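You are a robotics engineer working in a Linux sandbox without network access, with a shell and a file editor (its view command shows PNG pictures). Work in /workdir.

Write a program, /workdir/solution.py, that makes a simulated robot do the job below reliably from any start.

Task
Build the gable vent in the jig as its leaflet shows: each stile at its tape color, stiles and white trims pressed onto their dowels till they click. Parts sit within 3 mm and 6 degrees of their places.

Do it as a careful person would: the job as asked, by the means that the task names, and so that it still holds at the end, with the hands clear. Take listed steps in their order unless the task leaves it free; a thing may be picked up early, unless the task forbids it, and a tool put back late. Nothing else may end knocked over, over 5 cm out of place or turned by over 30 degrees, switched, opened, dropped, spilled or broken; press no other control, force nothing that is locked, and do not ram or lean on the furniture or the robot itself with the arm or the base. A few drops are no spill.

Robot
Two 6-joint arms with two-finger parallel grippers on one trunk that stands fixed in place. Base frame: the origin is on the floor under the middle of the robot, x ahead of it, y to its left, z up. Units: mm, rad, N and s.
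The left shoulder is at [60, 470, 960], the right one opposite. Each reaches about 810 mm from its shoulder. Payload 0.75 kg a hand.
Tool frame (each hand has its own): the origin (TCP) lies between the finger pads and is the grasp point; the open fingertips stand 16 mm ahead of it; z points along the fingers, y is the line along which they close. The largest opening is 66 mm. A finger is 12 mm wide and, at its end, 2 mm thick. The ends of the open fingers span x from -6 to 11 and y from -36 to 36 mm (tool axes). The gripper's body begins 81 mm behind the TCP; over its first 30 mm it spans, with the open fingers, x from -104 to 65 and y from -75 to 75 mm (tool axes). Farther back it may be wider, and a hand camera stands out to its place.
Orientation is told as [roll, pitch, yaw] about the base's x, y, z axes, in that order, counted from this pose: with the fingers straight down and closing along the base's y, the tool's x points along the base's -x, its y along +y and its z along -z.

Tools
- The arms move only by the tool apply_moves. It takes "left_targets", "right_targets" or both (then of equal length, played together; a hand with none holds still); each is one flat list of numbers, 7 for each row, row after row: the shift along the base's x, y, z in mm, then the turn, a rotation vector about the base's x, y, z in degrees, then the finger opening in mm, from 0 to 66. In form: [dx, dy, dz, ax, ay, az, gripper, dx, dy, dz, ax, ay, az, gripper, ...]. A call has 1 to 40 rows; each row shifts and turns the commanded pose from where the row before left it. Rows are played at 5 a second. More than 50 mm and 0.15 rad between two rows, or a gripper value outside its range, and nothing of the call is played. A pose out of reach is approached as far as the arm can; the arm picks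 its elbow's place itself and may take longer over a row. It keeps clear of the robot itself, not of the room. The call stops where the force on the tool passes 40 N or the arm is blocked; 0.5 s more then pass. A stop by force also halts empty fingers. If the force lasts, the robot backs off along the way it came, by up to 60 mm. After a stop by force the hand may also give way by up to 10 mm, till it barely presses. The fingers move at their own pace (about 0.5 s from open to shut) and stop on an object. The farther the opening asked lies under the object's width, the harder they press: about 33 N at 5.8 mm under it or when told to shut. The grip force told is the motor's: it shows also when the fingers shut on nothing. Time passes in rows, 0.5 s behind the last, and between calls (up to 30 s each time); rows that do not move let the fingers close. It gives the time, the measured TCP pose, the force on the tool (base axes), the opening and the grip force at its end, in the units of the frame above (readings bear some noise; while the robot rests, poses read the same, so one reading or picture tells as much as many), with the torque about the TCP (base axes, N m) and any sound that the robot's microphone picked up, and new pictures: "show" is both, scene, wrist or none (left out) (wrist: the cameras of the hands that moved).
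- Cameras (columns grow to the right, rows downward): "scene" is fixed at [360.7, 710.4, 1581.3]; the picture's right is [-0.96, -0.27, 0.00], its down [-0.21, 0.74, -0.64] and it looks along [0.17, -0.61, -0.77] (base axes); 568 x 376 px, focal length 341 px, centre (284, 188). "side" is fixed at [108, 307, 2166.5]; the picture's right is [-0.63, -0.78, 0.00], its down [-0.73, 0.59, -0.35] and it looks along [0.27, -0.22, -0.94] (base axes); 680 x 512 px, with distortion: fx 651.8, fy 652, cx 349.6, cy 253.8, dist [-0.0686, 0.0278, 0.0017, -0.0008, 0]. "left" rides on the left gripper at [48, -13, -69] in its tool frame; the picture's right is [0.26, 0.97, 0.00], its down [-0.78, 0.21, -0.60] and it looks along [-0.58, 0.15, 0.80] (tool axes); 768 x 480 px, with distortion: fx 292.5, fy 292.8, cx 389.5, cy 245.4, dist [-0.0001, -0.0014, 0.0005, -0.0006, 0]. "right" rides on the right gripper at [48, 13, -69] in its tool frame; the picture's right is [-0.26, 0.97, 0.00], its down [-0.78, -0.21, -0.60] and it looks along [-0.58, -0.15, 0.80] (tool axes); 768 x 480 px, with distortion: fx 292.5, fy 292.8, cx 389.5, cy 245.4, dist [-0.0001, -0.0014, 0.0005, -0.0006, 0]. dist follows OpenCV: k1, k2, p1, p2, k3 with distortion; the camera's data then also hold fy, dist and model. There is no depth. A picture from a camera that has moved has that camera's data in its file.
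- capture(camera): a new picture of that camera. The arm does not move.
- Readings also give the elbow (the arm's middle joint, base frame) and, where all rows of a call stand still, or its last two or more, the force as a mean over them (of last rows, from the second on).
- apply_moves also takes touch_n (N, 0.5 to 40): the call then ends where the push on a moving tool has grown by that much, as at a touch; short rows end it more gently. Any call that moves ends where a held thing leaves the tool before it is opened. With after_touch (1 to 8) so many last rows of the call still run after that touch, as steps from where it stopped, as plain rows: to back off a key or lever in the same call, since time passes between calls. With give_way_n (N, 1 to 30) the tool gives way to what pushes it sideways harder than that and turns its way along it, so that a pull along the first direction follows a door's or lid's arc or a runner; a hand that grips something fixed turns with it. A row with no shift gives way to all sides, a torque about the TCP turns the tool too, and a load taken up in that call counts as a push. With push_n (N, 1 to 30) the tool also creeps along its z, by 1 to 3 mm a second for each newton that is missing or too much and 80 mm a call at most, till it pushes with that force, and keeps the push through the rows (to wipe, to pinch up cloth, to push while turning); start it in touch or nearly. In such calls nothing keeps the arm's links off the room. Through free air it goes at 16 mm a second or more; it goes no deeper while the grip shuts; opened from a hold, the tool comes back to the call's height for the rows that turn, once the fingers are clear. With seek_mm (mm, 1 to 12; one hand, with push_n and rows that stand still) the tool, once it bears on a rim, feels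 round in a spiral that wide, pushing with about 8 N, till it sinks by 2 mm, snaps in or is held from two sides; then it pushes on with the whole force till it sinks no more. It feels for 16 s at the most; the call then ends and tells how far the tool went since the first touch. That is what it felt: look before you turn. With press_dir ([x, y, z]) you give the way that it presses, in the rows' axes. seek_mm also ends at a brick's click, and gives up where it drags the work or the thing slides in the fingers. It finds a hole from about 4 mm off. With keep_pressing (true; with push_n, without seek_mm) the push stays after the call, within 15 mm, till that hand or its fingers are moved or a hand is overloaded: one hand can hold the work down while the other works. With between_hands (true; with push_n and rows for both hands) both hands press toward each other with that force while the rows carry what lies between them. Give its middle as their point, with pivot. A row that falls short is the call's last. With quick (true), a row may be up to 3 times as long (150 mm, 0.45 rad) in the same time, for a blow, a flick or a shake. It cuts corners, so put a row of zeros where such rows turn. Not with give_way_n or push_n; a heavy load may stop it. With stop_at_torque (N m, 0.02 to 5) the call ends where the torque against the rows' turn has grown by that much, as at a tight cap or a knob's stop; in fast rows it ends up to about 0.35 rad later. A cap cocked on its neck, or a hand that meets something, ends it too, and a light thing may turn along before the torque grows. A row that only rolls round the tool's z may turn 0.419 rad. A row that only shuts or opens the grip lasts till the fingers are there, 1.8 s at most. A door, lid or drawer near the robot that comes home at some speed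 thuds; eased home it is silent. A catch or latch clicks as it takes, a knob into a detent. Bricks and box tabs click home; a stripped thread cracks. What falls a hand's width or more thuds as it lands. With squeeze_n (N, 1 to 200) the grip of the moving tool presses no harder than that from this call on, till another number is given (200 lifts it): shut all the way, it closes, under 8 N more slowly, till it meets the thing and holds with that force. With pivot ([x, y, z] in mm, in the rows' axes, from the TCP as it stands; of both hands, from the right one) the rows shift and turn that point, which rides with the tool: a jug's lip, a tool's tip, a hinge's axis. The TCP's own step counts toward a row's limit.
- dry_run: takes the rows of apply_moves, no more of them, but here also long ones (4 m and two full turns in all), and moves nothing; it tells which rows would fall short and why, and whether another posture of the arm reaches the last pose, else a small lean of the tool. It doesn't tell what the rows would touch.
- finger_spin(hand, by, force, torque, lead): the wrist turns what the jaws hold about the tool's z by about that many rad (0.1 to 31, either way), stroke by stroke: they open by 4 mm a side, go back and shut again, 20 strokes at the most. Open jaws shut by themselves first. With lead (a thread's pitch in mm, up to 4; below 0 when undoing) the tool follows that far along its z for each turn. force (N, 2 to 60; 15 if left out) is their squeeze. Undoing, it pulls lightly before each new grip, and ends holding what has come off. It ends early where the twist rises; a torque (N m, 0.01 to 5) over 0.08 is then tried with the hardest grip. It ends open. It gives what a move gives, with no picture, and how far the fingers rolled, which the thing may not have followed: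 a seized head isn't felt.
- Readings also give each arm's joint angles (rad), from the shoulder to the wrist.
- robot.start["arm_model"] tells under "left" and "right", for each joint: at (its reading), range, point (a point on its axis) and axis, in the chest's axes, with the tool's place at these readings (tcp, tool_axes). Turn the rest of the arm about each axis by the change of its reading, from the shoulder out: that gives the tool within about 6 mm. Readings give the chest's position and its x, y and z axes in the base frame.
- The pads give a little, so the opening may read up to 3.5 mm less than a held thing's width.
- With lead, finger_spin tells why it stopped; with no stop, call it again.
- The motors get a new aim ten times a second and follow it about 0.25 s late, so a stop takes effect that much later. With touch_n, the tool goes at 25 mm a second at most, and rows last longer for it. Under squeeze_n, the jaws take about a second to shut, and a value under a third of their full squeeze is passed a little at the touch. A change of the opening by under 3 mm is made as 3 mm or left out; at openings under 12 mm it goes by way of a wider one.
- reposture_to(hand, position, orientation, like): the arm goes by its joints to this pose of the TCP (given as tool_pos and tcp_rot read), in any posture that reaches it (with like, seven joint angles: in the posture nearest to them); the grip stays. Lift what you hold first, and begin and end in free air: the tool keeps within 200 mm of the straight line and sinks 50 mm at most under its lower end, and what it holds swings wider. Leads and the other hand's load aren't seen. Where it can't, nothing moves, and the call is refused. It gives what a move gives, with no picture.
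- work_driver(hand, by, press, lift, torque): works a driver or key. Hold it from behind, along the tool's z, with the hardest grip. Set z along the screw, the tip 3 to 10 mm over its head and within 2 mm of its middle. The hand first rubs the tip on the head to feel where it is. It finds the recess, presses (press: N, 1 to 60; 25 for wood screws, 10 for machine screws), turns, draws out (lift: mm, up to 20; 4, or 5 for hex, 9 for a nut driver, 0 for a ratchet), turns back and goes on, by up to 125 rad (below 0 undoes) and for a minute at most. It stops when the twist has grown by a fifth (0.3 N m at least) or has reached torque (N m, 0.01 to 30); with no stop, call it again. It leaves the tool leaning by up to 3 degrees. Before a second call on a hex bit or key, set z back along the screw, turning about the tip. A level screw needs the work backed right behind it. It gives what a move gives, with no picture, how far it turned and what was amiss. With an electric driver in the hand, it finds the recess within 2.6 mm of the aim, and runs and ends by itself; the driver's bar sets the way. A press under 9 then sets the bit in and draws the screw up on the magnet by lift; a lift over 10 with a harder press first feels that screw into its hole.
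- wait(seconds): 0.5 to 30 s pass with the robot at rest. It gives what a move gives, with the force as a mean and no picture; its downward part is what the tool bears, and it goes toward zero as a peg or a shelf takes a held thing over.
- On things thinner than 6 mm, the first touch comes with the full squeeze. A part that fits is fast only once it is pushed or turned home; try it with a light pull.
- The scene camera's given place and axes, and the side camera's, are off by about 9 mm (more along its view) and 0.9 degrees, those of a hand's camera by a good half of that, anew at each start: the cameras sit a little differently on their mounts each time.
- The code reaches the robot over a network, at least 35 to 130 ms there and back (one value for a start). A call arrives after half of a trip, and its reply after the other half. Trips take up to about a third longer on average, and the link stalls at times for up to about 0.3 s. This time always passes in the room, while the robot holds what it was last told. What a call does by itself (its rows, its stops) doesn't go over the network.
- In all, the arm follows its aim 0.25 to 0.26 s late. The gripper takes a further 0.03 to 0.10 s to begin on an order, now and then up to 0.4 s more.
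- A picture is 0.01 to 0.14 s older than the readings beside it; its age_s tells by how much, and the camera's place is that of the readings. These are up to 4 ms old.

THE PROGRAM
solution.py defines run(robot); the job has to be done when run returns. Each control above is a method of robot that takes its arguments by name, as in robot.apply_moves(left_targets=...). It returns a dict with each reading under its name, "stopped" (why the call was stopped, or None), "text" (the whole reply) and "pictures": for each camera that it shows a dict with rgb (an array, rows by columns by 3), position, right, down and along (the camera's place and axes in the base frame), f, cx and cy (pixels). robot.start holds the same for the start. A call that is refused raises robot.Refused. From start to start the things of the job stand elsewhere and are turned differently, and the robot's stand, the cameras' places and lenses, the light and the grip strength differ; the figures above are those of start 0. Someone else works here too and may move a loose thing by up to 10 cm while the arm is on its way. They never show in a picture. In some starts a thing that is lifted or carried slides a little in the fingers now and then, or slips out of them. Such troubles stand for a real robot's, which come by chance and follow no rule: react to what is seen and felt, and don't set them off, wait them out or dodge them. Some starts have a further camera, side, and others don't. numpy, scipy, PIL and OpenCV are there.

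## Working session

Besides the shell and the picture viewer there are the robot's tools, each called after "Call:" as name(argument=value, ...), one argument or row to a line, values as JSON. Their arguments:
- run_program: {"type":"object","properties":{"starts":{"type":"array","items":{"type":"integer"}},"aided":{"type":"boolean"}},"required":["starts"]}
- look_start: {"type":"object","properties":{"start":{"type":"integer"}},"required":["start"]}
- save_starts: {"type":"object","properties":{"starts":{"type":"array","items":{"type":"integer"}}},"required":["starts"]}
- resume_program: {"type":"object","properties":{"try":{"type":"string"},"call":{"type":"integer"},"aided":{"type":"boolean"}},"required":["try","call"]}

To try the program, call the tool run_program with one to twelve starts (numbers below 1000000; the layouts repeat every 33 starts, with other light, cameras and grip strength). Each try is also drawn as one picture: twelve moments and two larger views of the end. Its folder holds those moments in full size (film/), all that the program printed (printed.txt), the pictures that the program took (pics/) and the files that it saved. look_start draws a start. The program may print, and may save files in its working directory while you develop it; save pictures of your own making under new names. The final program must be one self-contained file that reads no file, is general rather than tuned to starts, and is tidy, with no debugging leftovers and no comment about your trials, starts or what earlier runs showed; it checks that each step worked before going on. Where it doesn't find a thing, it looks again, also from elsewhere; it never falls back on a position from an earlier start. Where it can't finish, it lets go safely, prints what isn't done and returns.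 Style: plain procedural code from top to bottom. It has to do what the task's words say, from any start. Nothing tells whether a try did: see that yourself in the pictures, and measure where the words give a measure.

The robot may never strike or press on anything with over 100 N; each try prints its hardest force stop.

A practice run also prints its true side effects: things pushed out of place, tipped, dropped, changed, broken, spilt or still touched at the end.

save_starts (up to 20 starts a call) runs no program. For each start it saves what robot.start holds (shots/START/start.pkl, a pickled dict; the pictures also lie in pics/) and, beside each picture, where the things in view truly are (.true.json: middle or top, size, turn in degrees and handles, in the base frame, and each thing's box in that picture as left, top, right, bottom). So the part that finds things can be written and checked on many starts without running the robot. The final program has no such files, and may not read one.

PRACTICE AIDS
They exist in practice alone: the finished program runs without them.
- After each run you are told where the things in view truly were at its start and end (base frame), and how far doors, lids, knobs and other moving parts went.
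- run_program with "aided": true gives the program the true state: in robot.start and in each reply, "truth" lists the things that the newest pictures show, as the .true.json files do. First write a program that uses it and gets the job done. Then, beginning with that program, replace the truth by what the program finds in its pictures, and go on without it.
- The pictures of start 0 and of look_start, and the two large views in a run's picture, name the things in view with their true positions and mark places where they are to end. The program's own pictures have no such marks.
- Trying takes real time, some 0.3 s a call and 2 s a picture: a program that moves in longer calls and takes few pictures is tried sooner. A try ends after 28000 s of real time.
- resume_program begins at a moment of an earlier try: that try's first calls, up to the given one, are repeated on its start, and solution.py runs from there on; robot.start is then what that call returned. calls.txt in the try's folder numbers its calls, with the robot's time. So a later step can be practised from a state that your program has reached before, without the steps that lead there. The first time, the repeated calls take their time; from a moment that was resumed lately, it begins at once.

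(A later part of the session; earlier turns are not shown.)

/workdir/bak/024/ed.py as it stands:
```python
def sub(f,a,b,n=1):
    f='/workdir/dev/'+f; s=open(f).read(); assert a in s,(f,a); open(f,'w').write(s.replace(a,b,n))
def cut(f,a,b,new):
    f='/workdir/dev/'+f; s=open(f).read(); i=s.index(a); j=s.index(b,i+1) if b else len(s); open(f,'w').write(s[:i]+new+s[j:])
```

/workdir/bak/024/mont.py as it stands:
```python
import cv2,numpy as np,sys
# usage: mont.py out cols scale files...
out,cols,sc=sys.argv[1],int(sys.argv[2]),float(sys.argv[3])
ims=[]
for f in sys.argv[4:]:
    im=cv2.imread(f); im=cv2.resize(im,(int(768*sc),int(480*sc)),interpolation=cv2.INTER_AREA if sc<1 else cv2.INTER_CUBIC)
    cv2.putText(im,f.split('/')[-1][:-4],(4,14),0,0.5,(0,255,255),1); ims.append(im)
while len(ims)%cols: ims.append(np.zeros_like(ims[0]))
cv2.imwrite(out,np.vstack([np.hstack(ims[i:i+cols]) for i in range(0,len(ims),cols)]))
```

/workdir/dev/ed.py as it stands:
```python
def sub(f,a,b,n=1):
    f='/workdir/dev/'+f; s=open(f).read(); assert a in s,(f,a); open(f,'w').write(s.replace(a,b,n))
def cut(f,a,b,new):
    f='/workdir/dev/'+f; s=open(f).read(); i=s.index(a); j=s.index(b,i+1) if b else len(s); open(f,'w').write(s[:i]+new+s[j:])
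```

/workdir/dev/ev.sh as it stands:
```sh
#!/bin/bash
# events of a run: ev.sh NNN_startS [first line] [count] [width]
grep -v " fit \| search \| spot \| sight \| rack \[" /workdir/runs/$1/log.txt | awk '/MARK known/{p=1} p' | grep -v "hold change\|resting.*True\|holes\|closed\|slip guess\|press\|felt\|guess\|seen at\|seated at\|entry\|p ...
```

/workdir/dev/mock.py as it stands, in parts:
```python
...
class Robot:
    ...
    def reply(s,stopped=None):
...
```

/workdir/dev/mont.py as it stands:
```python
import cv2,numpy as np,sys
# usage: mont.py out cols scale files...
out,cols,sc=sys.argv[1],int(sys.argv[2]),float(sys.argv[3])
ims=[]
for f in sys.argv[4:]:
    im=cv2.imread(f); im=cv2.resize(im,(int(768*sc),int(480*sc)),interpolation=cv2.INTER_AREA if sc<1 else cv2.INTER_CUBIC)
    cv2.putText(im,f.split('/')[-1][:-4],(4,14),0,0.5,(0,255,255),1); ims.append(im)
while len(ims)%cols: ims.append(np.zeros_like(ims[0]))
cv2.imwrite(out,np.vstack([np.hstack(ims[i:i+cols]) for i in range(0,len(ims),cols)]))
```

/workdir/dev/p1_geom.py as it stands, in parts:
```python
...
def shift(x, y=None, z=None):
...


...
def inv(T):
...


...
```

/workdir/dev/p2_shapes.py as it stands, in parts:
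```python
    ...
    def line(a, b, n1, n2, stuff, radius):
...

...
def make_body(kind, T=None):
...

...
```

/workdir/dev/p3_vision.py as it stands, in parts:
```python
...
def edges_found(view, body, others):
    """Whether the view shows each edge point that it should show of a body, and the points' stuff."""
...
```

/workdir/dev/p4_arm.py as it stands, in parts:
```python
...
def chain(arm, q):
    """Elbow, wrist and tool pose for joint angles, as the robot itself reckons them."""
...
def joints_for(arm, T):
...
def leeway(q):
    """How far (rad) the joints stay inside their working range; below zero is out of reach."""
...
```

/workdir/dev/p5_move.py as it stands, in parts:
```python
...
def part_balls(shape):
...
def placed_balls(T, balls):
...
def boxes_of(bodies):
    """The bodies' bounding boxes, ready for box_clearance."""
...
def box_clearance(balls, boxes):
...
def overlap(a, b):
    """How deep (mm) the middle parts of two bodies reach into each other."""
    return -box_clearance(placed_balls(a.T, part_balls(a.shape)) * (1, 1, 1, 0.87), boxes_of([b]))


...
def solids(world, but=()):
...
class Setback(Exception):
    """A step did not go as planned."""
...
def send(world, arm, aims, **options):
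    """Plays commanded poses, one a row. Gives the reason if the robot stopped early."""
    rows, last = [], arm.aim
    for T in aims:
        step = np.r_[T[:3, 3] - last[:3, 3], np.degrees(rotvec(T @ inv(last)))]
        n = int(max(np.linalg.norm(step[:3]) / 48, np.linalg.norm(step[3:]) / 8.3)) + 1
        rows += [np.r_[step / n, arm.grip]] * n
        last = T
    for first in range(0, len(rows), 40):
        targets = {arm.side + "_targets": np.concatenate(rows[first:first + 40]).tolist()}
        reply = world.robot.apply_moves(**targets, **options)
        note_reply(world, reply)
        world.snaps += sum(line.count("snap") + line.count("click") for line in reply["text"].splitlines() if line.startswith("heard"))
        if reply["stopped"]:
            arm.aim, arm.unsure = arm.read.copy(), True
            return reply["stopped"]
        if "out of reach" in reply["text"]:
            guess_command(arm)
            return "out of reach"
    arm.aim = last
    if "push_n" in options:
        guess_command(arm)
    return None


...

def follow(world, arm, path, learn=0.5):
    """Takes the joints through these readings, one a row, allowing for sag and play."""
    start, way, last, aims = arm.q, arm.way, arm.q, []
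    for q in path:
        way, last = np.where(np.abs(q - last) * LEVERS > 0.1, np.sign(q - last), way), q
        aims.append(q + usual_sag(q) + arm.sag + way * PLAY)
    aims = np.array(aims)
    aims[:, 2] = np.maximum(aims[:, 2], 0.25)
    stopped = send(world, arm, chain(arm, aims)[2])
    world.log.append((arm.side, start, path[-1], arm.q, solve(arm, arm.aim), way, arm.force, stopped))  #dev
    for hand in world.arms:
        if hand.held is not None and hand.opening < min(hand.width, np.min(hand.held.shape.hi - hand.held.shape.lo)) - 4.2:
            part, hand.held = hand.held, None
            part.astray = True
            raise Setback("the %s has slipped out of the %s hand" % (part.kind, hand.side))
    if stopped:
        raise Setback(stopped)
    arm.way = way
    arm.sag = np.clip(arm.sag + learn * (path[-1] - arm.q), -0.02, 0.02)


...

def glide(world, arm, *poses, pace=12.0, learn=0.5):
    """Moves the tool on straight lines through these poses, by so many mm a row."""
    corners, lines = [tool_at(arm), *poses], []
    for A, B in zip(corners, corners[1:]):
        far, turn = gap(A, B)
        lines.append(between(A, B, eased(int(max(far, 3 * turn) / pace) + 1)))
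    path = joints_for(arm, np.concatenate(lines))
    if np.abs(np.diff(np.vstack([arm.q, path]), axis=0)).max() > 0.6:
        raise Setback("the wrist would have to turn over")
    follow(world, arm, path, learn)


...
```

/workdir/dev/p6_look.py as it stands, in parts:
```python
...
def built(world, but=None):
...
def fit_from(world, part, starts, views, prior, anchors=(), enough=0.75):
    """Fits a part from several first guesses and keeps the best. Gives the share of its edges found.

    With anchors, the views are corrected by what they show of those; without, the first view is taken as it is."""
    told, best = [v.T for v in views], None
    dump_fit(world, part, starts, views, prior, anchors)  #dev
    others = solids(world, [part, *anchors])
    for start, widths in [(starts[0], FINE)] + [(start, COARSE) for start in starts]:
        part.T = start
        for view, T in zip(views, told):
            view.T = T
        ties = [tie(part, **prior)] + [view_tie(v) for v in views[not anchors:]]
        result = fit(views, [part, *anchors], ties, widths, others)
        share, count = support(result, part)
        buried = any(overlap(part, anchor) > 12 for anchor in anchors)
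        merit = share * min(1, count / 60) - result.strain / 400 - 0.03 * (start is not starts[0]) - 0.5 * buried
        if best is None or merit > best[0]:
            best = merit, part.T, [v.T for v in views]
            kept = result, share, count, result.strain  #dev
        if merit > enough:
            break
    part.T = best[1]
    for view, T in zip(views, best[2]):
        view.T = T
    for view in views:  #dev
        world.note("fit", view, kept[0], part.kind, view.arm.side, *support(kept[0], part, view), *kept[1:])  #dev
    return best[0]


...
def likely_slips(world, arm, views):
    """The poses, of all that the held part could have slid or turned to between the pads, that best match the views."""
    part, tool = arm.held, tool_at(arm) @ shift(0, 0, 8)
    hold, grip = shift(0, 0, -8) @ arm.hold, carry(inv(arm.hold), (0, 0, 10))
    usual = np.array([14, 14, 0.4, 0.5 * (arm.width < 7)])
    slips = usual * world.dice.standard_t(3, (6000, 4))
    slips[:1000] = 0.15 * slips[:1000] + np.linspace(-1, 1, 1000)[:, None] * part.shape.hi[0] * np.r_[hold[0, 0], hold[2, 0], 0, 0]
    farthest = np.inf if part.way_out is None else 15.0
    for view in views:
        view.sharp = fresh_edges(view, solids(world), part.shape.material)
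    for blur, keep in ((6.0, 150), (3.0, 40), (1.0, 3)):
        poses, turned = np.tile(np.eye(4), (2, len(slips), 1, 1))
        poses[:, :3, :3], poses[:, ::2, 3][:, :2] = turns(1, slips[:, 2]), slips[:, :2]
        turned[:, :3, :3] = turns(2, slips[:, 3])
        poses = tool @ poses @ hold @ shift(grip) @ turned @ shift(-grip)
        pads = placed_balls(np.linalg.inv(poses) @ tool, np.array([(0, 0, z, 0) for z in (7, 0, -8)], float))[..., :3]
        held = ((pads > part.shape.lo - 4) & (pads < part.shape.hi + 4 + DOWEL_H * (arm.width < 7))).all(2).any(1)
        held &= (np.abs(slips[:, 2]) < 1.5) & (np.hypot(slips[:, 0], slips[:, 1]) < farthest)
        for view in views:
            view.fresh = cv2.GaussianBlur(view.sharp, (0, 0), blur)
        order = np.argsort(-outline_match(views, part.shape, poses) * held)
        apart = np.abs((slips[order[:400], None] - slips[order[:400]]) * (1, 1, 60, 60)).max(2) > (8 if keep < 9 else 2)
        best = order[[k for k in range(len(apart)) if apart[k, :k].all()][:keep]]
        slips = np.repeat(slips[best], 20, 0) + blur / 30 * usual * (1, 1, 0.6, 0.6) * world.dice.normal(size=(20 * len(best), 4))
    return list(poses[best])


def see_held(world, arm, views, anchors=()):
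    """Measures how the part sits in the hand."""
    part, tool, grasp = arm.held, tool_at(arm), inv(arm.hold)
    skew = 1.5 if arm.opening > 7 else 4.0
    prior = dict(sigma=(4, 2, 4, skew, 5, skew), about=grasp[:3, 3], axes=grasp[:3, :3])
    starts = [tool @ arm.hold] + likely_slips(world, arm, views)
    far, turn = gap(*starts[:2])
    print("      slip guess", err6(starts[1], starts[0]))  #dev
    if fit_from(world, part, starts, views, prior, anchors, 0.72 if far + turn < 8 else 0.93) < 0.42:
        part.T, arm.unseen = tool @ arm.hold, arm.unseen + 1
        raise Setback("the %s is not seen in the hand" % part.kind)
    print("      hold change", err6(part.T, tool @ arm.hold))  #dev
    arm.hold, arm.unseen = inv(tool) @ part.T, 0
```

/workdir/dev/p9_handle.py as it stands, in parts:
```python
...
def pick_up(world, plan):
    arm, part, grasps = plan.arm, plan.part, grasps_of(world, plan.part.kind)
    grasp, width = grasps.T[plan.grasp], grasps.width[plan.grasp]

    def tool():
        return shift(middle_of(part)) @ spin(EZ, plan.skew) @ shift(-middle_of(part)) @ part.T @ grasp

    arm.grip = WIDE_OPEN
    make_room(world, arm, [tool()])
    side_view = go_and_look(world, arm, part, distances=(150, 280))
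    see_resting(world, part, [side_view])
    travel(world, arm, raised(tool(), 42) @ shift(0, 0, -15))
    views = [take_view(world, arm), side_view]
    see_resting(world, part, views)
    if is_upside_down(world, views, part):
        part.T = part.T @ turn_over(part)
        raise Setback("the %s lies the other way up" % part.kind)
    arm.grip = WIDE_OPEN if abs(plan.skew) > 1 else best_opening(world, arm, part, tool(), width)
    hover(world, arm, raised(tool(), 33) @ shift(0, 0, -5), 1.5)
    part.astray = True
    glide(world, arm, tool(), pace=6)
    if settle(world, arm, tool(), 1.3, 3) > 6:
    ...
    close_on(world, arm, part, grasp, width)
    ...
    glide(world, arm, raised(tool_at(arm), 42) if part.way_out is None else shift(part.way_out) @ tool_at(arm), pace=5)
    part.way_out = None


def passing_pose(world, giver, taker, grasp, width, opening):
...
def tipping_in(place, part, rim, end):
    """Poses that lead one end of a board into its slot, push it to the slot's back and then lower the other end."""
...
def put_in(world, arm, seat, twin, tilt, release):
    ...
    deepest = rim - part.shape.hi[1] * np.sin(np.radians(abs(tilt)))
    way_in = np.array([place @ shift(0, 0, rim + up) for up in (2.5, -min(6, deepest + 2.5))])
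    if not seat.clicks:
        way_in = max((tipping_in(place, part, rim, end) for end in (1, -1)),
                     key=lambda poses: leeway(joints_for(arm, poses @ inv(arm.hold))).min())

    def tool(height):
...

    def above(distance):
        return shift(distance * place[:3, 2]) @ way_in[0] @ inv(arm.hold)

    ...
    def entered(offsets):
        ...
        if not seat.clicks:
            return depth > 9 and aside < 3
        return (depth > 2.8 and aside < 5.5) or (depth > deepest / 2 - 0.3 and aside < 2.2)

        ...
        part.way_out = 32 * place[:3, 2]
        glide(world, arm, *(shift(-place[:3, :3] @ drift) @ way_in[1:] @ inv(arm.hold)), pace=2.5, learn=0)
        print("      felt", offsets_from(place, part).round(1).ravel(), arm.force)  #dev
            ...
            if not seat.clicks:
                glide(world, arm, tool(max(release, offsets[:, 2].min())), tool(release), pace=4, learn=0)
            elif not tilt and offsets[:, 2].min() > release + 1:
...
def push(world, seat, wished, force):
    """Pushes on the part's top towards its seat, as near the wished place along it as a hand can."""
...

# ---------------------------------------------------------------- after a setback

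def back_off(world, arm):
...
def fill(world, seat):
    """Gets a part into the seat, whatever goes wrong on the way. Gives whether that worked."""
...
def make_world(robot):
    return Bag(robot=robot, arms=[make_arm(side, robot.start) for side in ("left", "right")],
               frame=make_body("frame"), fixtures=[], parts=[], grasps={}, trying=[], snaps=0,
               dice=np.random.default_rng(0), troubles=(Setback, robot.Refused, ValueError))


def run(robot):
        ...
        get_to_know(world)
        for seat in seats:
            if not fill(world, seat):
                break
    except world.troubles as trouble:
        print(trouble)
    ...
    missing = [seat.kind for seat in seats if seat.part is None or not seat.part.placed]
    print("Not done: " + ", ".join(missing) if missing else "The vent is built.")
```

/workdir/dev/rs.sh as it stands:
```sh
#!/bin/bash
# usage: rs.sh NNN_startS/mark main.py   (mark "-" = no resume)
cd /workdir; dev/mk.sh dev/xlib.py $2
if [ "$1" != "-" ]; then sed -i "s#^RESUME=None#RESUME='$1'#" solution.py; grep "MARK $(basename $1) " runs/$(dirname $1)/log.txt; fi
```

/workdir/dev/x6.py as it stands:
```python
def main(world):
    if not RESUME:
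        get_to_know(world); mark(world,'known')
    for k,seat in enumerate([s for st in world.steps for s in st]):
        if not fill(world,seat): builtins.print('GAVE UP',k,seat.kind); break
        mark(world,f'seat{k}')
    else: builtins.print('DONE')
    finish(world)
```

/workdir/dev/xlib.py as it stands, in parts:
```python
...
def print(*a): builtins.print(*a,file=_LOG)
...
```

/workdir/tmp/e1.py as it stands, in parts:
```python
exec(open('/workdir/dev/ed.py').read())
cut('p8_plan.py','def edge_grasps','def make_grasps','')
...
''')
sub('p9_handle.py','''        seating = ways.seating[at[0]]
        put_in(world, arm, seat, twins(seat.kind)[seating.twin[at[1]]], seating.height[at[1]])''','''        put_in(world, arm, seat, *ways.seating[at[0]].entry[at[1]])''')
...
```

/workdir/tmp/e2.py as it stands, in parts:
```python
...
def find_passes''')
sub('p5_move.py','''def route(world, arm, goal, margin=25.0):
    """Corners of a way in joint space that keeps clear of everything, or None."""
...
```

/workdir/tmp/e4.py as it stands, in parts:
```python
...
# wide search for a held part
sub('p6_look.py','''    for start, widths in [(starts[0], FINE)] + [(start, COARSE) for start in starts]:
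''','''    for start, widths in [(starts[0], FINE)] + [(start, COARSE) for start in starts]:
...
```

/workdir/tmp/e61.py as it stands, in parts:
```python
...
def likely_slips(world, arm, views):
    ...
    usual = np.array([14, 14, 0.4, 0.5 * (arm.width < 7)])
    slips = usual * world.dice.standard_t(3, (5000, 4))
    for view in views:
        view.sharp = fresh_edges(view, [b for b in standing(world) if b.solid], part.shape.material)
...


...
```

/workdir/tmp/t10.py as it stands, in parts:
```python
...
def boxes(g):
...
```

```bash
cd /workdir && grep -h -o "heard: [a-z, ]*" runs/0[23]*/log.txt | sort | uniq -c; grep -l "pop" runs/0[23]*/log.txt; F='grep -v " fit \| search \|slip guess\|stops so far: [0-9], the hardest at [0-9]* N$\|guess \|resting.*True\|closed\|holes"'; sed -n '/MARK seat6/,/MARK seat7/p' runs/031_start164/log.txt | eval $F | cut -c1-170 | head -n 22; echo; grep "heard\|MARK" runs/031_start164/log.txt | sed 's/the .* tool went since the first touch//' | cut -c1-60 | tr '\n' ';'; echo;  sed -n '/MARK seat8/,/does not go in/p' runs/031_start164/log.txt | eval $F | grep -v "hold change" | cut -c1-170
```

```text
      1 heard: pop
      1 heard: pop 
    101 heard: snap
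     23 heard: snap 
      1 heard: snap, snap
      1 heard: snap, snap 
      5 heard: thud
runs/028_start66/log.txt
runs/031_start164/log.txt
MARK seat6 510
  plan slat right w8x-34a20 4.0 pick up 510
   186 rack [ 482.86 -228.35  740.69] -85.59 [0.93 0.92] 145.8
   187 rack [ 483.26 -230.33  740.81] -85.37 [0.93 0.85] 274.9
  plan slat right w8x-34a20 4.0 pass 520
      hold change [-0.5  0.8 -1.5 -0.2  2.   0.5]
      hold change [ 0.1 -0.5  0.4  0.3  0.  -0.1]
  plan slat left w8x0a180 0.3 put in 537
      entry 1.0 0.0 2.0
      hold change [-1.7 -0.8  1.4 -0.4  0.   0.1]
      hold change [-0.1  0.7 -0.2  0.2  0.1 -0.1]
      seen at [ 1.6  0.9 66.2  1.1  0.7 76.4]
      felt [-0.9 -1.  40.4 -1.  -1.8 39.7] [-9.1  6.3  4. ]
      hold change [ 2.6 -0.3  0.5  0.2 -6.9 -0.5]
      seen at [ 2.  -0.9 34.7  1.3 -2.6 46.4]
  >> 560 heard: pop | stops so far: 2, the hardest at 40 N | stopped in row 20 (left hand): the arm was blocked (hand on something outside); the commanded pose is now the
slat: stopped in row 20 (left hand): the arm was blocked (hand on something outside); the commanded pose is now the measured one
SETBACK 560 198 [([532.0, -54.0, 777.0], 1, [752.0, 802.0]), ([533.0, -14.0, 778.0], 1, [752.0, 804.0]), ([532.0, 25.0, 778.0], 2, [752.0, 804.0]), ([528.0, 112.0, 809.0]
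slat: the slat is not seen in its seat
SETBACK 565 200 [([531.0, -53.0, 772.0], 1, [751.0, 793.0]), ([532.0, -14.0, 772.0], 1, [751.0, 793.0]), ([531.0, 26.0, 772.0], 1, [751.0, 793.0]), ([527.0, 111.0, 807.0]
   again slat True [529.21 121.31 805.62] -151.60241970629784
  plan slat left w8x0a180 0.3 pick up 578

MARK known 55;  >> 142 heard: snap | stops so far: 1, the hardest at 40 N ;MARK seat0 148;  >> 207 heard: snap | stops so far: 1, the hardest at 40 N;MARK seat1 215;MARK seat2 259;MARK seat3 315;MARK seat4 391;MARK seat5 456;MARK seat6 510;  >> 560 heard: pop | stops so far: 2, the hardest at 40 N |;MARK seat7 610;MARK seat8 663;  >> 810 heard: snap | stops so far: 2, the hardest at 40 N;MARK seat9 818;  >> 852 heard: snap, snap | stops so far: 2, the hardest at;MARK seat10 859;  >> 906 heard: snap | stops so far: 2, the hardest at 40 N;MARK seat11 911;  >> 993 heard: snap | stops so far: 2, the hardest at 40 N;MARK seat12 1002;
MARK seat8 663
  plan long trim left w40x-0a30 11.7 pick up 663
  plan long trim left w40x-0a30 11.5 put in 675
      entry 0.0 24.0 5.0
      seen at [ 0.4 -0.9 17.1  0.4 -1.1 16.5]
      felt [ 1.3  1.2  9.1  1.3  1.  10.1] [-8.4  5.3  3. ]
      seen at [ 0.7  0.3 10.1  0.7  0.2  8.7]
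      seen at [ 0.   0.1 15.4  0.   0.  15.8]
      felt [ 1.6  1.6  9.8  1.6  1.4 11. ] [-9.   5.9  3.7]
      seen at [ 1.   1.  10.1  1.   1.2  9.9]
      seen at [-0.5 -1.7 14.2 -0.5 -2.6 13.3]
      felt [ 1.5  0.9  9.6  1.5  0.8 10.3] [-9.3  7.7  4.5]
      seen at [ 1.1  0.4 10.   1.1  0.5  9.1]
      seen at [-0.6 -0.2 16.3 -0.6 -0.4 14.7]
      felt [ 0.8  1.1 10.   0.8  1.2 11.2] [-1.1 -0.6  0.9]
      seen at [ 0.6  1.  10.5  0.6  1.2 10.4]
long trim: the long trim does not go in
```

```bash
cd /workdir && dev/ev.sh 031_start162 1 100 | sed -n '/MARK seat5/,/MARK seat7/p'; grep -B12 -A12 "pop" runs/028_start66/log.txt | grep -v " fit \|slip guess\|hold change" | cut -c1-140; python3 - <<'EOF'
import glob,re
import numpy as np
np.set_printoptions(precision=1,suppress=True)
R=[]
for f in sorted(glob.glob('runs/0[23]*/log.txt')):
    if int(f[5:8])<28 or 'start110' in f or 'start105' in f: continue
    L=[l for l in open(f).read().split('\n') if not re.search(' fit |slip guess|hold change|stops so far: \d+, the hardest at \d+ N$',l)]
    kind=None
    for i,l in enumerate(L):
        if l.startswith('  plan'): kind=l.split()[1]; pl=l
        if 'felt' in l and kind in('slat','end') and 'seen at' in L[i+1]:
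            v=np.array(re.findall(r'\[([^\]]*)\]',L[i+1])[0].split(),float); F=np.array(re.findall(r'\[([^\]]*)\]',l)[1].split(),float)
            rim=57.5 if kind=='slat' else 44
            R.append((rim-max(v[2],v[5]),abs(v[2]-v[5]),np.abs(v[[0,1,3,4]]).max(),np.linalg.norm(F),f[5:-8],pl[7:40],L[i+2].strip()[:50]))
R.sort(); A=np.array([r[:4] for r in R]); print(len(R)); print(np.percentile(A,[5,10,25,50,75,90,95],axis=0).T)
for r in R[:16]: print(np.array(r[:4]),*r[4:])
EOF
```

```text
MARK seat5 521
  plan slat right w8x-2a-20 5.5 pick up 521
  plan slat right w8x-2a-20 5.5 pass 531
  plan slat left w8x36a180 2.2 put in 554
MARK seat6 598
  plan slat right w8x-2a-20 4.6 pick up 598
  plan slat right w8x-2a-20 4.6 pass 610
  plan slat left w8x36a180 1.2 put in 635
MARK seat7 663
      seen at [ 0.5 -2.4 10.   0.5  0.2  8.8]
      seen at [ 0.1 -0.2 18.   0.1  0.6 15.9]
      felt [-2.3  0.6  9.9 -2.3  1.7  8.9] [-9.5 -4.2  3.6]
      seen at [-1.8  1.1  9.4 -1.8  1.6  9.2]
  >> 730 right hand out of reach, approached as far as the arm can: row 2 (row 2: joint 2 at its end (1 is at the shoulder); short by 0.0 mm
      seen at [-0.7  0.4  7.  -0.7  1.8  7.2]
      seated at [ 0.5  1.3  2.9  0.5 -0.4  3. ] [ 0.5 -0.  -0.5]
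      push at 28 cost 4.1 lean 50
      press right 4 [-2.2 -1.6  6.1] [ 1.   1.   1.6 -0.8  0.  -0.1] [ 1.1  1.8 -0.3]
  >> 747 heard: snap, snap
      press right 30 [-7.1 -5.3 23.1] [ 1.3 10.  16.4 -7.   0.4  0.1] [15.3 11.3 -3. ]
      press right 1 [5.2 4.3 8.3] [ 0.4  3.1  7.6 -3.3  0.1  0.3] [ 6.3  4.5 -2.6]
119
[[ 7.9  8.4 16.7 18.6 19.5 20.2 20.8]
 [ 0.   0.   0.1  0.4  0.7  1.7  3.7]
 [ 0.4  0.4  0.6  0.9  1.2  2.5  6. ]
 [ 1.2  1.5  2.4  4.2  5.9  9.2 18.5]]
[ 0.2  0.1  7.1 12.4] 030_start102 end board right w6x-35a0 10.1 put seen at [  3.  -32.5  56.6   2.4 -32.3  68.3]
[4.2 9.  3.1 7.2] 030_start102 end board right w6x-35a0 10.1 put seen at [ 0.7 -0.8 52.6  0.3 -1.  60.7]
[ 6.8  4.1  0.8 12.5] 029_start75 end board left w12x-13a50 0.9 put seen at [ 0.4 -1.4 65.  -0.1 -1.2 55.1]
[ 7.5  0.4  2.  32.8] 031_start162 slat left w8x-34a20 2.0 put in 30 slat: the slat has shifted in the hand
[ 7.8  0.3  7.1 23.5] 028_start80 slat left w8x0a180 1.9 seat 543 seen at [ 2.4  0.7 66.   1.7  1.2 77.3]
[ 7.9  0.   5.9 34.5] 031_start162 slat left w8x-22a-150 2.7 put in  slat: the slat does not go in
[ 7.9  0.1  6.  34.2] 031_start162 slat left w8x-22a-150 2.7 put in  seen at [-0.3  0.2 75.9 -0.7 -0.2 66.4]
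[ 8.   0.9  4.2 33.5] 031_start162 slat left w8x-22a-150 2.7 put in  seen at [-1.2 -0.3 76.4 -1.7 -0.7 65.8]
[8.1 1.7 8.7 9.4] 031_start162 slat left w8x-22a-150 2.7 put in  seen at [-1.5  0.8 77.6 -2.   0.3 67.3]
[ 8.2  0.1  6.  18. ] 031_start162 slat left w8x36a180 2.2 put in 55 seen at [ 2.3 -1.2 67.6  1.7 -1.4 78.6]
[8.3 8.4 1.5 5.5] 029_start75 end board right w12x-2a-20 0.2 pu seen at [ 4.   1.2 56.4  3.3  0.6 68.3]
[ 8.4  0.   5.7 31.8] 028_start75 slat left w8x3a150 2.2 seat 516 seen at [-1.6 -1.5 76.9 -2.1 -2.  66.6]
[8.4 3.8 6.4 6.7] 031_start164 slat left w8x-16a20 1.6 put in 34 seen at [-0.9 -2.  78.1 -1.5 -0.4 67.5]
[8.5 4.6 7.9 4.9] 031_start137 slat left w8x-34a20 2.1 put in 35 seen at [-1.5 -0.  78.  -2.1  0.7 67.5]
[ 8.6  0.3  2.5 16.4] 028_start74 slat left w8x-16a20 2.1 seat 274 seen at [ 2.4 -0.9 67.5  1.6 -1.8 79.7]
[11.1 11.7  2.6 11.8] 031_start164 slat left w8x0a180 0.3 put in 537 >> 560 heard: pop | stops so far: 2, the hardest a<stdin>:7: SyntaxWarning: invalid escape sequence '\d'
```

```bash
cd /workdir && python3 - <<'EOF'
exec(open('dev/ed.py').read())
sub('p5_move.py','''        world.snaps += sum(line.count("snap") + line.count("click") for line in reply["text"].splitlines() if line.startswith("heard"))
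''','''        heard = " ".join(line for line in reply["text"].splitlines() if line.startswith("heard"))
        world.snaps += heard.count("snap") + heard.count("click")
        world.pops += heard.count("pop")
''')
sub('p5_move.py','def follow(world, arm, path, learn=0.5):','def follow(world, arm, path, learn=0.5, **options):')
sub('p5_move.py','send(world, arm, chain(arm, aims)[2])','send(world, arm, chain(arm, aims)[2], **options)')
sub('p5_move.py','''    if stopped:
        raise Setback(stopped)
''','''    if stopped and "touch_n" not in options:
        raise Setback(stopped)
''')
sub('p5_move.py','pace=12.0, learn=0.5):','pace=12.0, learn=0.5, **options):')
sub('p5_move.py','    follow(world, arm, path, learn)\n','    follow(world, arm, path, learn, **options)\n')
sub('p9_handle.py','trying=[], snaps=0,','trying=[], snaps=0, pops=0,')
sub('p9_handle.py','return depth > 9 and aside < 3','return depth > 12 and aside < 3 and np.ptp(offsets[:, 2]) < 6')
sub('p9_handle.py','tool(release), pace=4, learn=0)','tool(release), pace=4, learn=0, touch_n=20)')
sub('p9_handle.py','''    way_in = np.array([place @ shift(0, 0, rim + up) for up in (2.5, -min(6, deepest + 2.5))])
    if not seat.clicks:
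        way_in = max((tipping_in(place, part, rim, end) for end in (1, -1)),
                     key=lambda poses: leeway(joints_for(arm, poses @ inv(arm.hold))).min())
''','''    ways_in = [np.array([place @ shift(0, 0, rim + up) for up in (2.5, -min(6, deepest + 2.5))])]
    if not seat.clicks:
        ways_in = [tipping_in(place, part, rim, end) for end in (1, -1)]
        room = [leeway(joints_for(arm, poses @ inv(arm.hold))).min() for poses in ways_in]
        ways_in = [ways_in[k] for k in np.argsort(room)[::-1] if room[k] >= min(max(room), 0)]
''')
sub('p9_handle.py','@ way_in[0] @ inv(arm.hold)','@ ways_in[0][0] @ inv(arm.hold)')
sub('p9_handle.py','@ way_in[1:] @ inv(arm.hold)','@ ways_in[0][1:] @ inv(arm.hold)')
sub('p9_handle.py','''        part.way_out = None
    raise Setback("the %s does not go in"''','''        part.way_out = None
        ways_in.reverse()
    raise Setback("the %s does not go in"''')
sub('p9_handle.py','''# ---------------------------------------------------------------- after a setback
''','''def clicks_missing(world, seats):
    return sum(seat.clicks for seat in seats) - world.snaps + world.pops


def press_again(world, seats):
    """Presses the trims, and through them the stiles, till whatever has popped loose has clicked again."""
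    for side in (0, 1, -1):
        for seat in seats:
            if "trim" in seat.kind and clicks_missing(world, seats) > 0:
                push(world, seat, 0.45 * side * seat.part.shape.hi[0], 30)


# ---------------------------------------------------------------- after a setback
''')
sub('p9_handle.py','''        for seat in seats:
            if not fill(world, seat):
                break
    except''','''        if all(fill(world, seat) for seat in seats):
            press_again(world, seats)
    except''')
sub('p9_handle.py','''    print("Not done: " + ", ".join(missing) if missing else "The vent is built.")
''','''    if missing:
        print("Not done: " + ", ".join(missing))
    elif clicks_missing(world, seats) > 0:
        print("Not done: a part that popped loose has not clicked again")
    else:
        print("The vent is built.")
''')
for f in ('x6.py','x12.py'):
    sub(f,"    else: builtins.print('DONE')","    else:\n        S=[s for st in world.steps for s in st]; press_again(world,S); builtins.print('DONE',clicks_missing(world,S))")
EOF
python3 - <<'EOF'
import glob,re
for f in sorted(glob.glob('/workdir/runs/0[23]*/log.txt')):
    n=f.split('/')[-2]
    if int(n[:3])<28: continue
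    out=[];cur=''
    for l in open(f):
        if 'push at' in l: cur+='p'+l.split()[-1]+' '
        if 'snap' in l: cur+='S'*l.count('snap')+' '
        if 'seated at' in l and cur:
            v=[float(x) for x in re.findall(r'\[([^\]]*)\]',l)[0].split()]; cur+='h%.0f '%max(v[2],v[5])
        if l.startswith('MARK seat'):
            if int(l.split()[1][4:]) in (0,1,9,10,11,12) and cur.count('p')>1: out.append(l.split()[1][4:]+': '+cur)
            cur=''
    if out: print(n,' | '.join(out))
EOF
```

```text
028_start76 10: p3 S h2 p3 h1 
028_start80 10: p6 S h2 p4 h2 p2 h1 
028_start95 0: p39 S h2 p38 h0 
031_start139 10: p5 S h2 p3 h0 
031_start162 0: p51 h2 p46 S h1 
```

```bash
cd /workdir && python3 - <<'EOF'
exec(open('dev/ed.py').read())
sub('p5_move.py','''    return -box_clearance(placed_balls(a.T, part_balls(a.shape)) * (1, 1, 1, 0.87), boxes_of([b]))''','''    main = boxes_of([Bag(T=b.T, shape=Bag(boxes=b.shape.boxes[:1]))])
    return -box_clearance(placed_balls(a.T, part_balls(a.shape)) * (1, 1, 1, 0.87), main)''')
sub('p5_move.py','How deep (mm) the middle parts of two bodies reach into each other.','How deep (mm) two bodies reach into each other, their dowels aside.')
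sub('p6_look.py','overlap(part, anchor) > 12','overlap(part, anchor) > 10')
EOF
cat tmp/t52.py
```

```text
__name__='x'
exec(open('/workdir/tmp/t42.py').read())
def dump_fit(*a): pass
def run1(fn):
    f,V,B=loadf(fn); [setattr(v,"arm",Bag(side="")) for v in V]; p=f['prior']
    if 'about' not in p: return
    part=B[0]; G=pose(p['axes'],p['about']); tool=f['starts'][0]@G
    op=min(v['opening'] for v in f['views'])
    arm=Bag(held=part,hold=inv(G),width=6 if op<5.6 else op+1,opening=op)
    global tool_at
    tool_at=lambda a,q=None: tool
    w=Bag(arms=[arm],fixtures=B[1:],parts=[part],dice=np.random.default_rng(0),note=lambda *a:None,n=0)
    t=time.time(); g=likely_slips(w,arm,V); t1=time.time()-t
    starts=[f['starts'][0]]+g; far,turn=gap(*starts[:2])
    anchors=B[1:1+f['anchors']]
    told=[v.T for v in V]; m0=fit_from(w,part,starts[:1],V,p,anchors,0.72); T0=part.T
    for v,T in zip(V,told): v.T=T
    m=fit_from(w,part,starts,V,p,anchors,0.72 if far+turn<8 else 0.93)
    print('DIFF' if sum(gap(T0,part.T))>3 else 'far' if far+turn>8 else 'ok',round(m0,2),fn[5:],part.kind,len(V),'guess',err6(g[0],starts[0]),'fit',err6(part.T,starts[0]),round(m,2),round(t1,2),round(time.time()-t,2))
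for fn in sys.argv[1:]: run1(fn)
```

```bash
cd /workdir && (OMP_NUM_THREADS=1 python3 tmp/t52.py runs/031_start139/f{214,216,218,220,222,227}.pkl > tmp/o1.txt & OMP_NUM_THREADS=1 python3 tmp/t52.py runs/031_start139/f{244,246,248,250,205}.pkl runs/031_start164/f197.pkl > tmp/o2.txt; wait); cat tmp/o1.txt tmp/o2.txt | cut -c1-190; python3 dev/mont.py tmp/m.png 2 0.8 runs/031_start139/v21[45]_fit.jpg
```

```text
far 0.45 031_start139/f214.pkl long trim 2 guess [30.7  0.   7.1  0.  23.6  0. ] fit [ 3.4 -0.7  0.4  0.4 -0.1 -0.3] 0.45 0.42 2.2
DIFF 0.32 031_start139/f216.pkl long trim 2 guess [-92.5  -0.4   1.   -0.    0.2  -0. ] fit [-92.8   0.1  -0.1  -0.3  -0.1  -0. ] 0.8 0.38 2.12
far 0.45 031_start139/f218.pkl long trim 2 guess [53.8  0.2 -4.3 -0.1 23.5 -0.2] fit [ 2.7  0.4  0.6  0.2 -0.6 -0.2] 0.45 0.41 2.15
far 0.33 031_start139/f220.pkl long trim 2 guess [48.9  0.4 -0.8 -0.   0.4 -0. ] fit [ 0.6 -0.7 -0.8  0.3  0.8  0.2] 0.33 0.4 2.18
DIFF 0.62 031_start139/f222.pkl long trim 2 guess [-44.   -0.4  -6.2  -0.    1.1  -0. ] fit [-65.4   0.3   0.3  -0.7  -0.   -0. ] 0.85 0.3 0.51
DIFF 0.84 031_start139/f227.pkl long trim 2 guess [24.3  0.  -3.3  0.   4.4  0. ] fit [24.6 -0.9 -2.7 -0.6  4.3  0. ] 0.88 0.37 1.67
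ok 0.66 031_start139/f244.pkl short trim 2 guess [-6.2  0.  -0.9 -0.  -1.   0. ] fit [-0.8  0.3  0.4 -0.4 -0.6 -0.2] 0.66 0.34 1.49
DIFF 0.29 031_start139/f246.pkl short trim 2 guess [-56.4   0.1  -1.7  -0.   -0.1   0. ] fit [-50.8  -0.3  -0.3  -0.1   0.3   0.1] 0.6 0.33 1.8
DIFF 0.17 031_start139/f248.pkl short trim 2 guess [17.3 -0.   4.2  0.   1.2 -0. ] fit [17.8 -2.3 18.2  3.9  1.3 -3.4] 0.57 0.35 0.55
ok 0.68 031_start139/f250.pkl short trim 2 guess [ 5.1  0.  -0.9 -0.  -0.3 -0. ] fit [ 6.3 -2.6 -5.4 -0.1  1.1 -0.9] 0.68 0.35 1.91
ok 0.79 031_start139/f205.pkl long trim 2 guess [-1.2  0.   1.6 -0.  -0.5  0. ] fit [ 0.3  0.9  0.4 -0.8  0.1 -0. ] 0.79 0.38 0.75
far 0.89 031_start164/f197.pkl slat 2 guess [ 3.4  0.  -0.7  0.  -6.9 -0. ] fit [ 2.6 -0.4  0.5  0.2 -6.9 -0.4] 0.89 0.41 1.69
```

View /workdir/tmp/m.png

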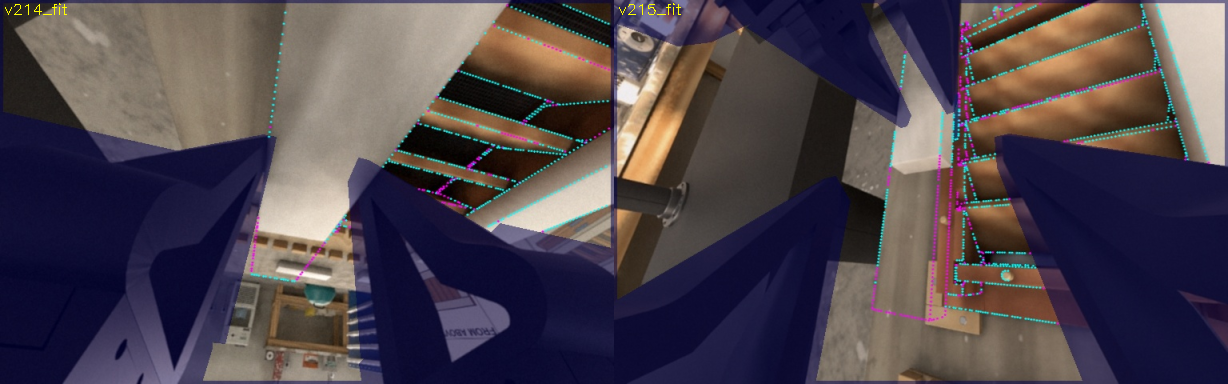

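```bash
cd /workdir && python3 - <<'EOF'
exec(open('dev/ed.py').read())
sub('p6_look.py','''(6000, 4))
    slips[:1000] = 0.15 * slips[:1000] + np.linspace(-1, 1, 1000)[:, None] * part.shape.hi[0] * np.r_[hold[0, 0], hold[2, 0], 0, 0]
''','''(5000, 4))
''')
sub('p6_look.py','''def see_held(''','''def likely_slide(world, part, views):
    """The part's pose, shifted along its length to where the views show the largest share of its edges."""
    others = solids(world, [part])

    def share(T):
        found = np.concatenate([edges_found(view, make_body(part.kind, T), others)[0] for view in views])
        return found.sum() / (len(found) + 20)

    return max((part.T @ shift(x, 0, 0) for x in np.arange(-0.9 * part.shape.hi[0], 0.9 * part.shape.hi[0], 4)), key=share)


def see_held(''')
sub('p6_look.py','''    if fit_from(world, part, starts, views, prior, anchors, 0.72 if far + turn < 8 else 0.93) < 0.42:
''','''    merit = fit_from(world, part, starts, views, prior, anchors, 0.72 if far + turn < 8 else 0.93)
    if merit < 0.6 and part.way_out is None:
        merit = fit_from(world, part, [part.T, likely_slide(world, part, views)], views, prior, anchors, 0.93)
    if merit < 0.42:
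''')
s=open('tmp/t52.py').read().replace("    print('DIFF'","    if m<0.6: m=fit_from(w,part,[part.T,likely_slide(w,part,V)],V,p,anchors,0.93)\n    print('DIFF'"); open('tmp/t52.py','w').write(s)
EOF
(OMP_NUM_THREADS=1 python3 tmp/t52.py runs/031_start139/f{214,216,218}.pkl > tmp/o1.txt & OMP_NUM_THREADS=1 python3 tmp/t52.py runs/031_start139/f{220,246,248}.pkl  > tmp/o2.txt; wait); cat tmp/o1.txt tmp/o2.txt | cut -c1-190; dev/rs.sh - dev/x6.py
```

```text
DIFF 0.45 031_start139/f214.pkl long trim 2 guess [10.6  0.  -0.2  0.   0.4  0. ] fit [-89.3   0.1   0.6   0.2  -0.1  -0.4] 0.81 0.38 3.27
DIFF 0.32 031_start139/f216.pkl long trim 2 guess [25.8  0.1 -3.2 -0.1 19.2 -0.1] fit [-92.7   0.3   0.4   0.3   0.1  -0.1] 0.8 0.39 3.29
DIFF 0.45 031_start139/f218.pkl long trim 2 guess [53.9  0.2 -3.7 -0.1 23.7 -0.2] fit [-92.2   0.6   0.5   0.3  -0.2  -0. ] 0.84 0.35 3.1
DIFF 0.33 031_start139/f220.pkl long trim 2 guess [26.2  0.2 -0.2  0.  -0.8  0. ] fit [-95.1  -0.5   0.9  -0.4   0.6   0. ] 0.83 0.37 3.31
DIFF 0.29 031_start139/f246.pkl short trim 2 guess [-43.5   0.1  -1.9   0.    1.1  -0. ] fit [-50.1  -0.4  -0.1  -0.2   0.9   0.3] 0.65 0.33 1.8
DIFF 0.17 031_start139/f248.pkl short trim 2 guess [17.8 -0.   4.1  0.   0.8 -0. ] fit [70.7 -8.2 16.4  3.5  1.5 -4.2] 0.78 0.35 0.74
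```

```bash
cd /workdir && cat > dev/memlog.sh <<'EOF'
#!/bin/bash
# samples memory for a while
for i in $(seq 1 ${1:-900}); do echo $(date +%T) $(free -m | awk '/Mem/{print $3}') $(ps -eo rss --sort=-rss | sed -n 2p); sleep 3; done > /workdir/tmp/mem.txt
EOF
chmod +x dev/memlog.sh; rm -rf runs/00* runs/01[0-3]* runs/015* runs/018* runs/019* runs/02[0-3]*; nohup dev/memlog.sh >/dev/null 2>&1 &
mkdir -p bak/032; cp dev/p*.py bak/032/
```

```text
(no output)
```

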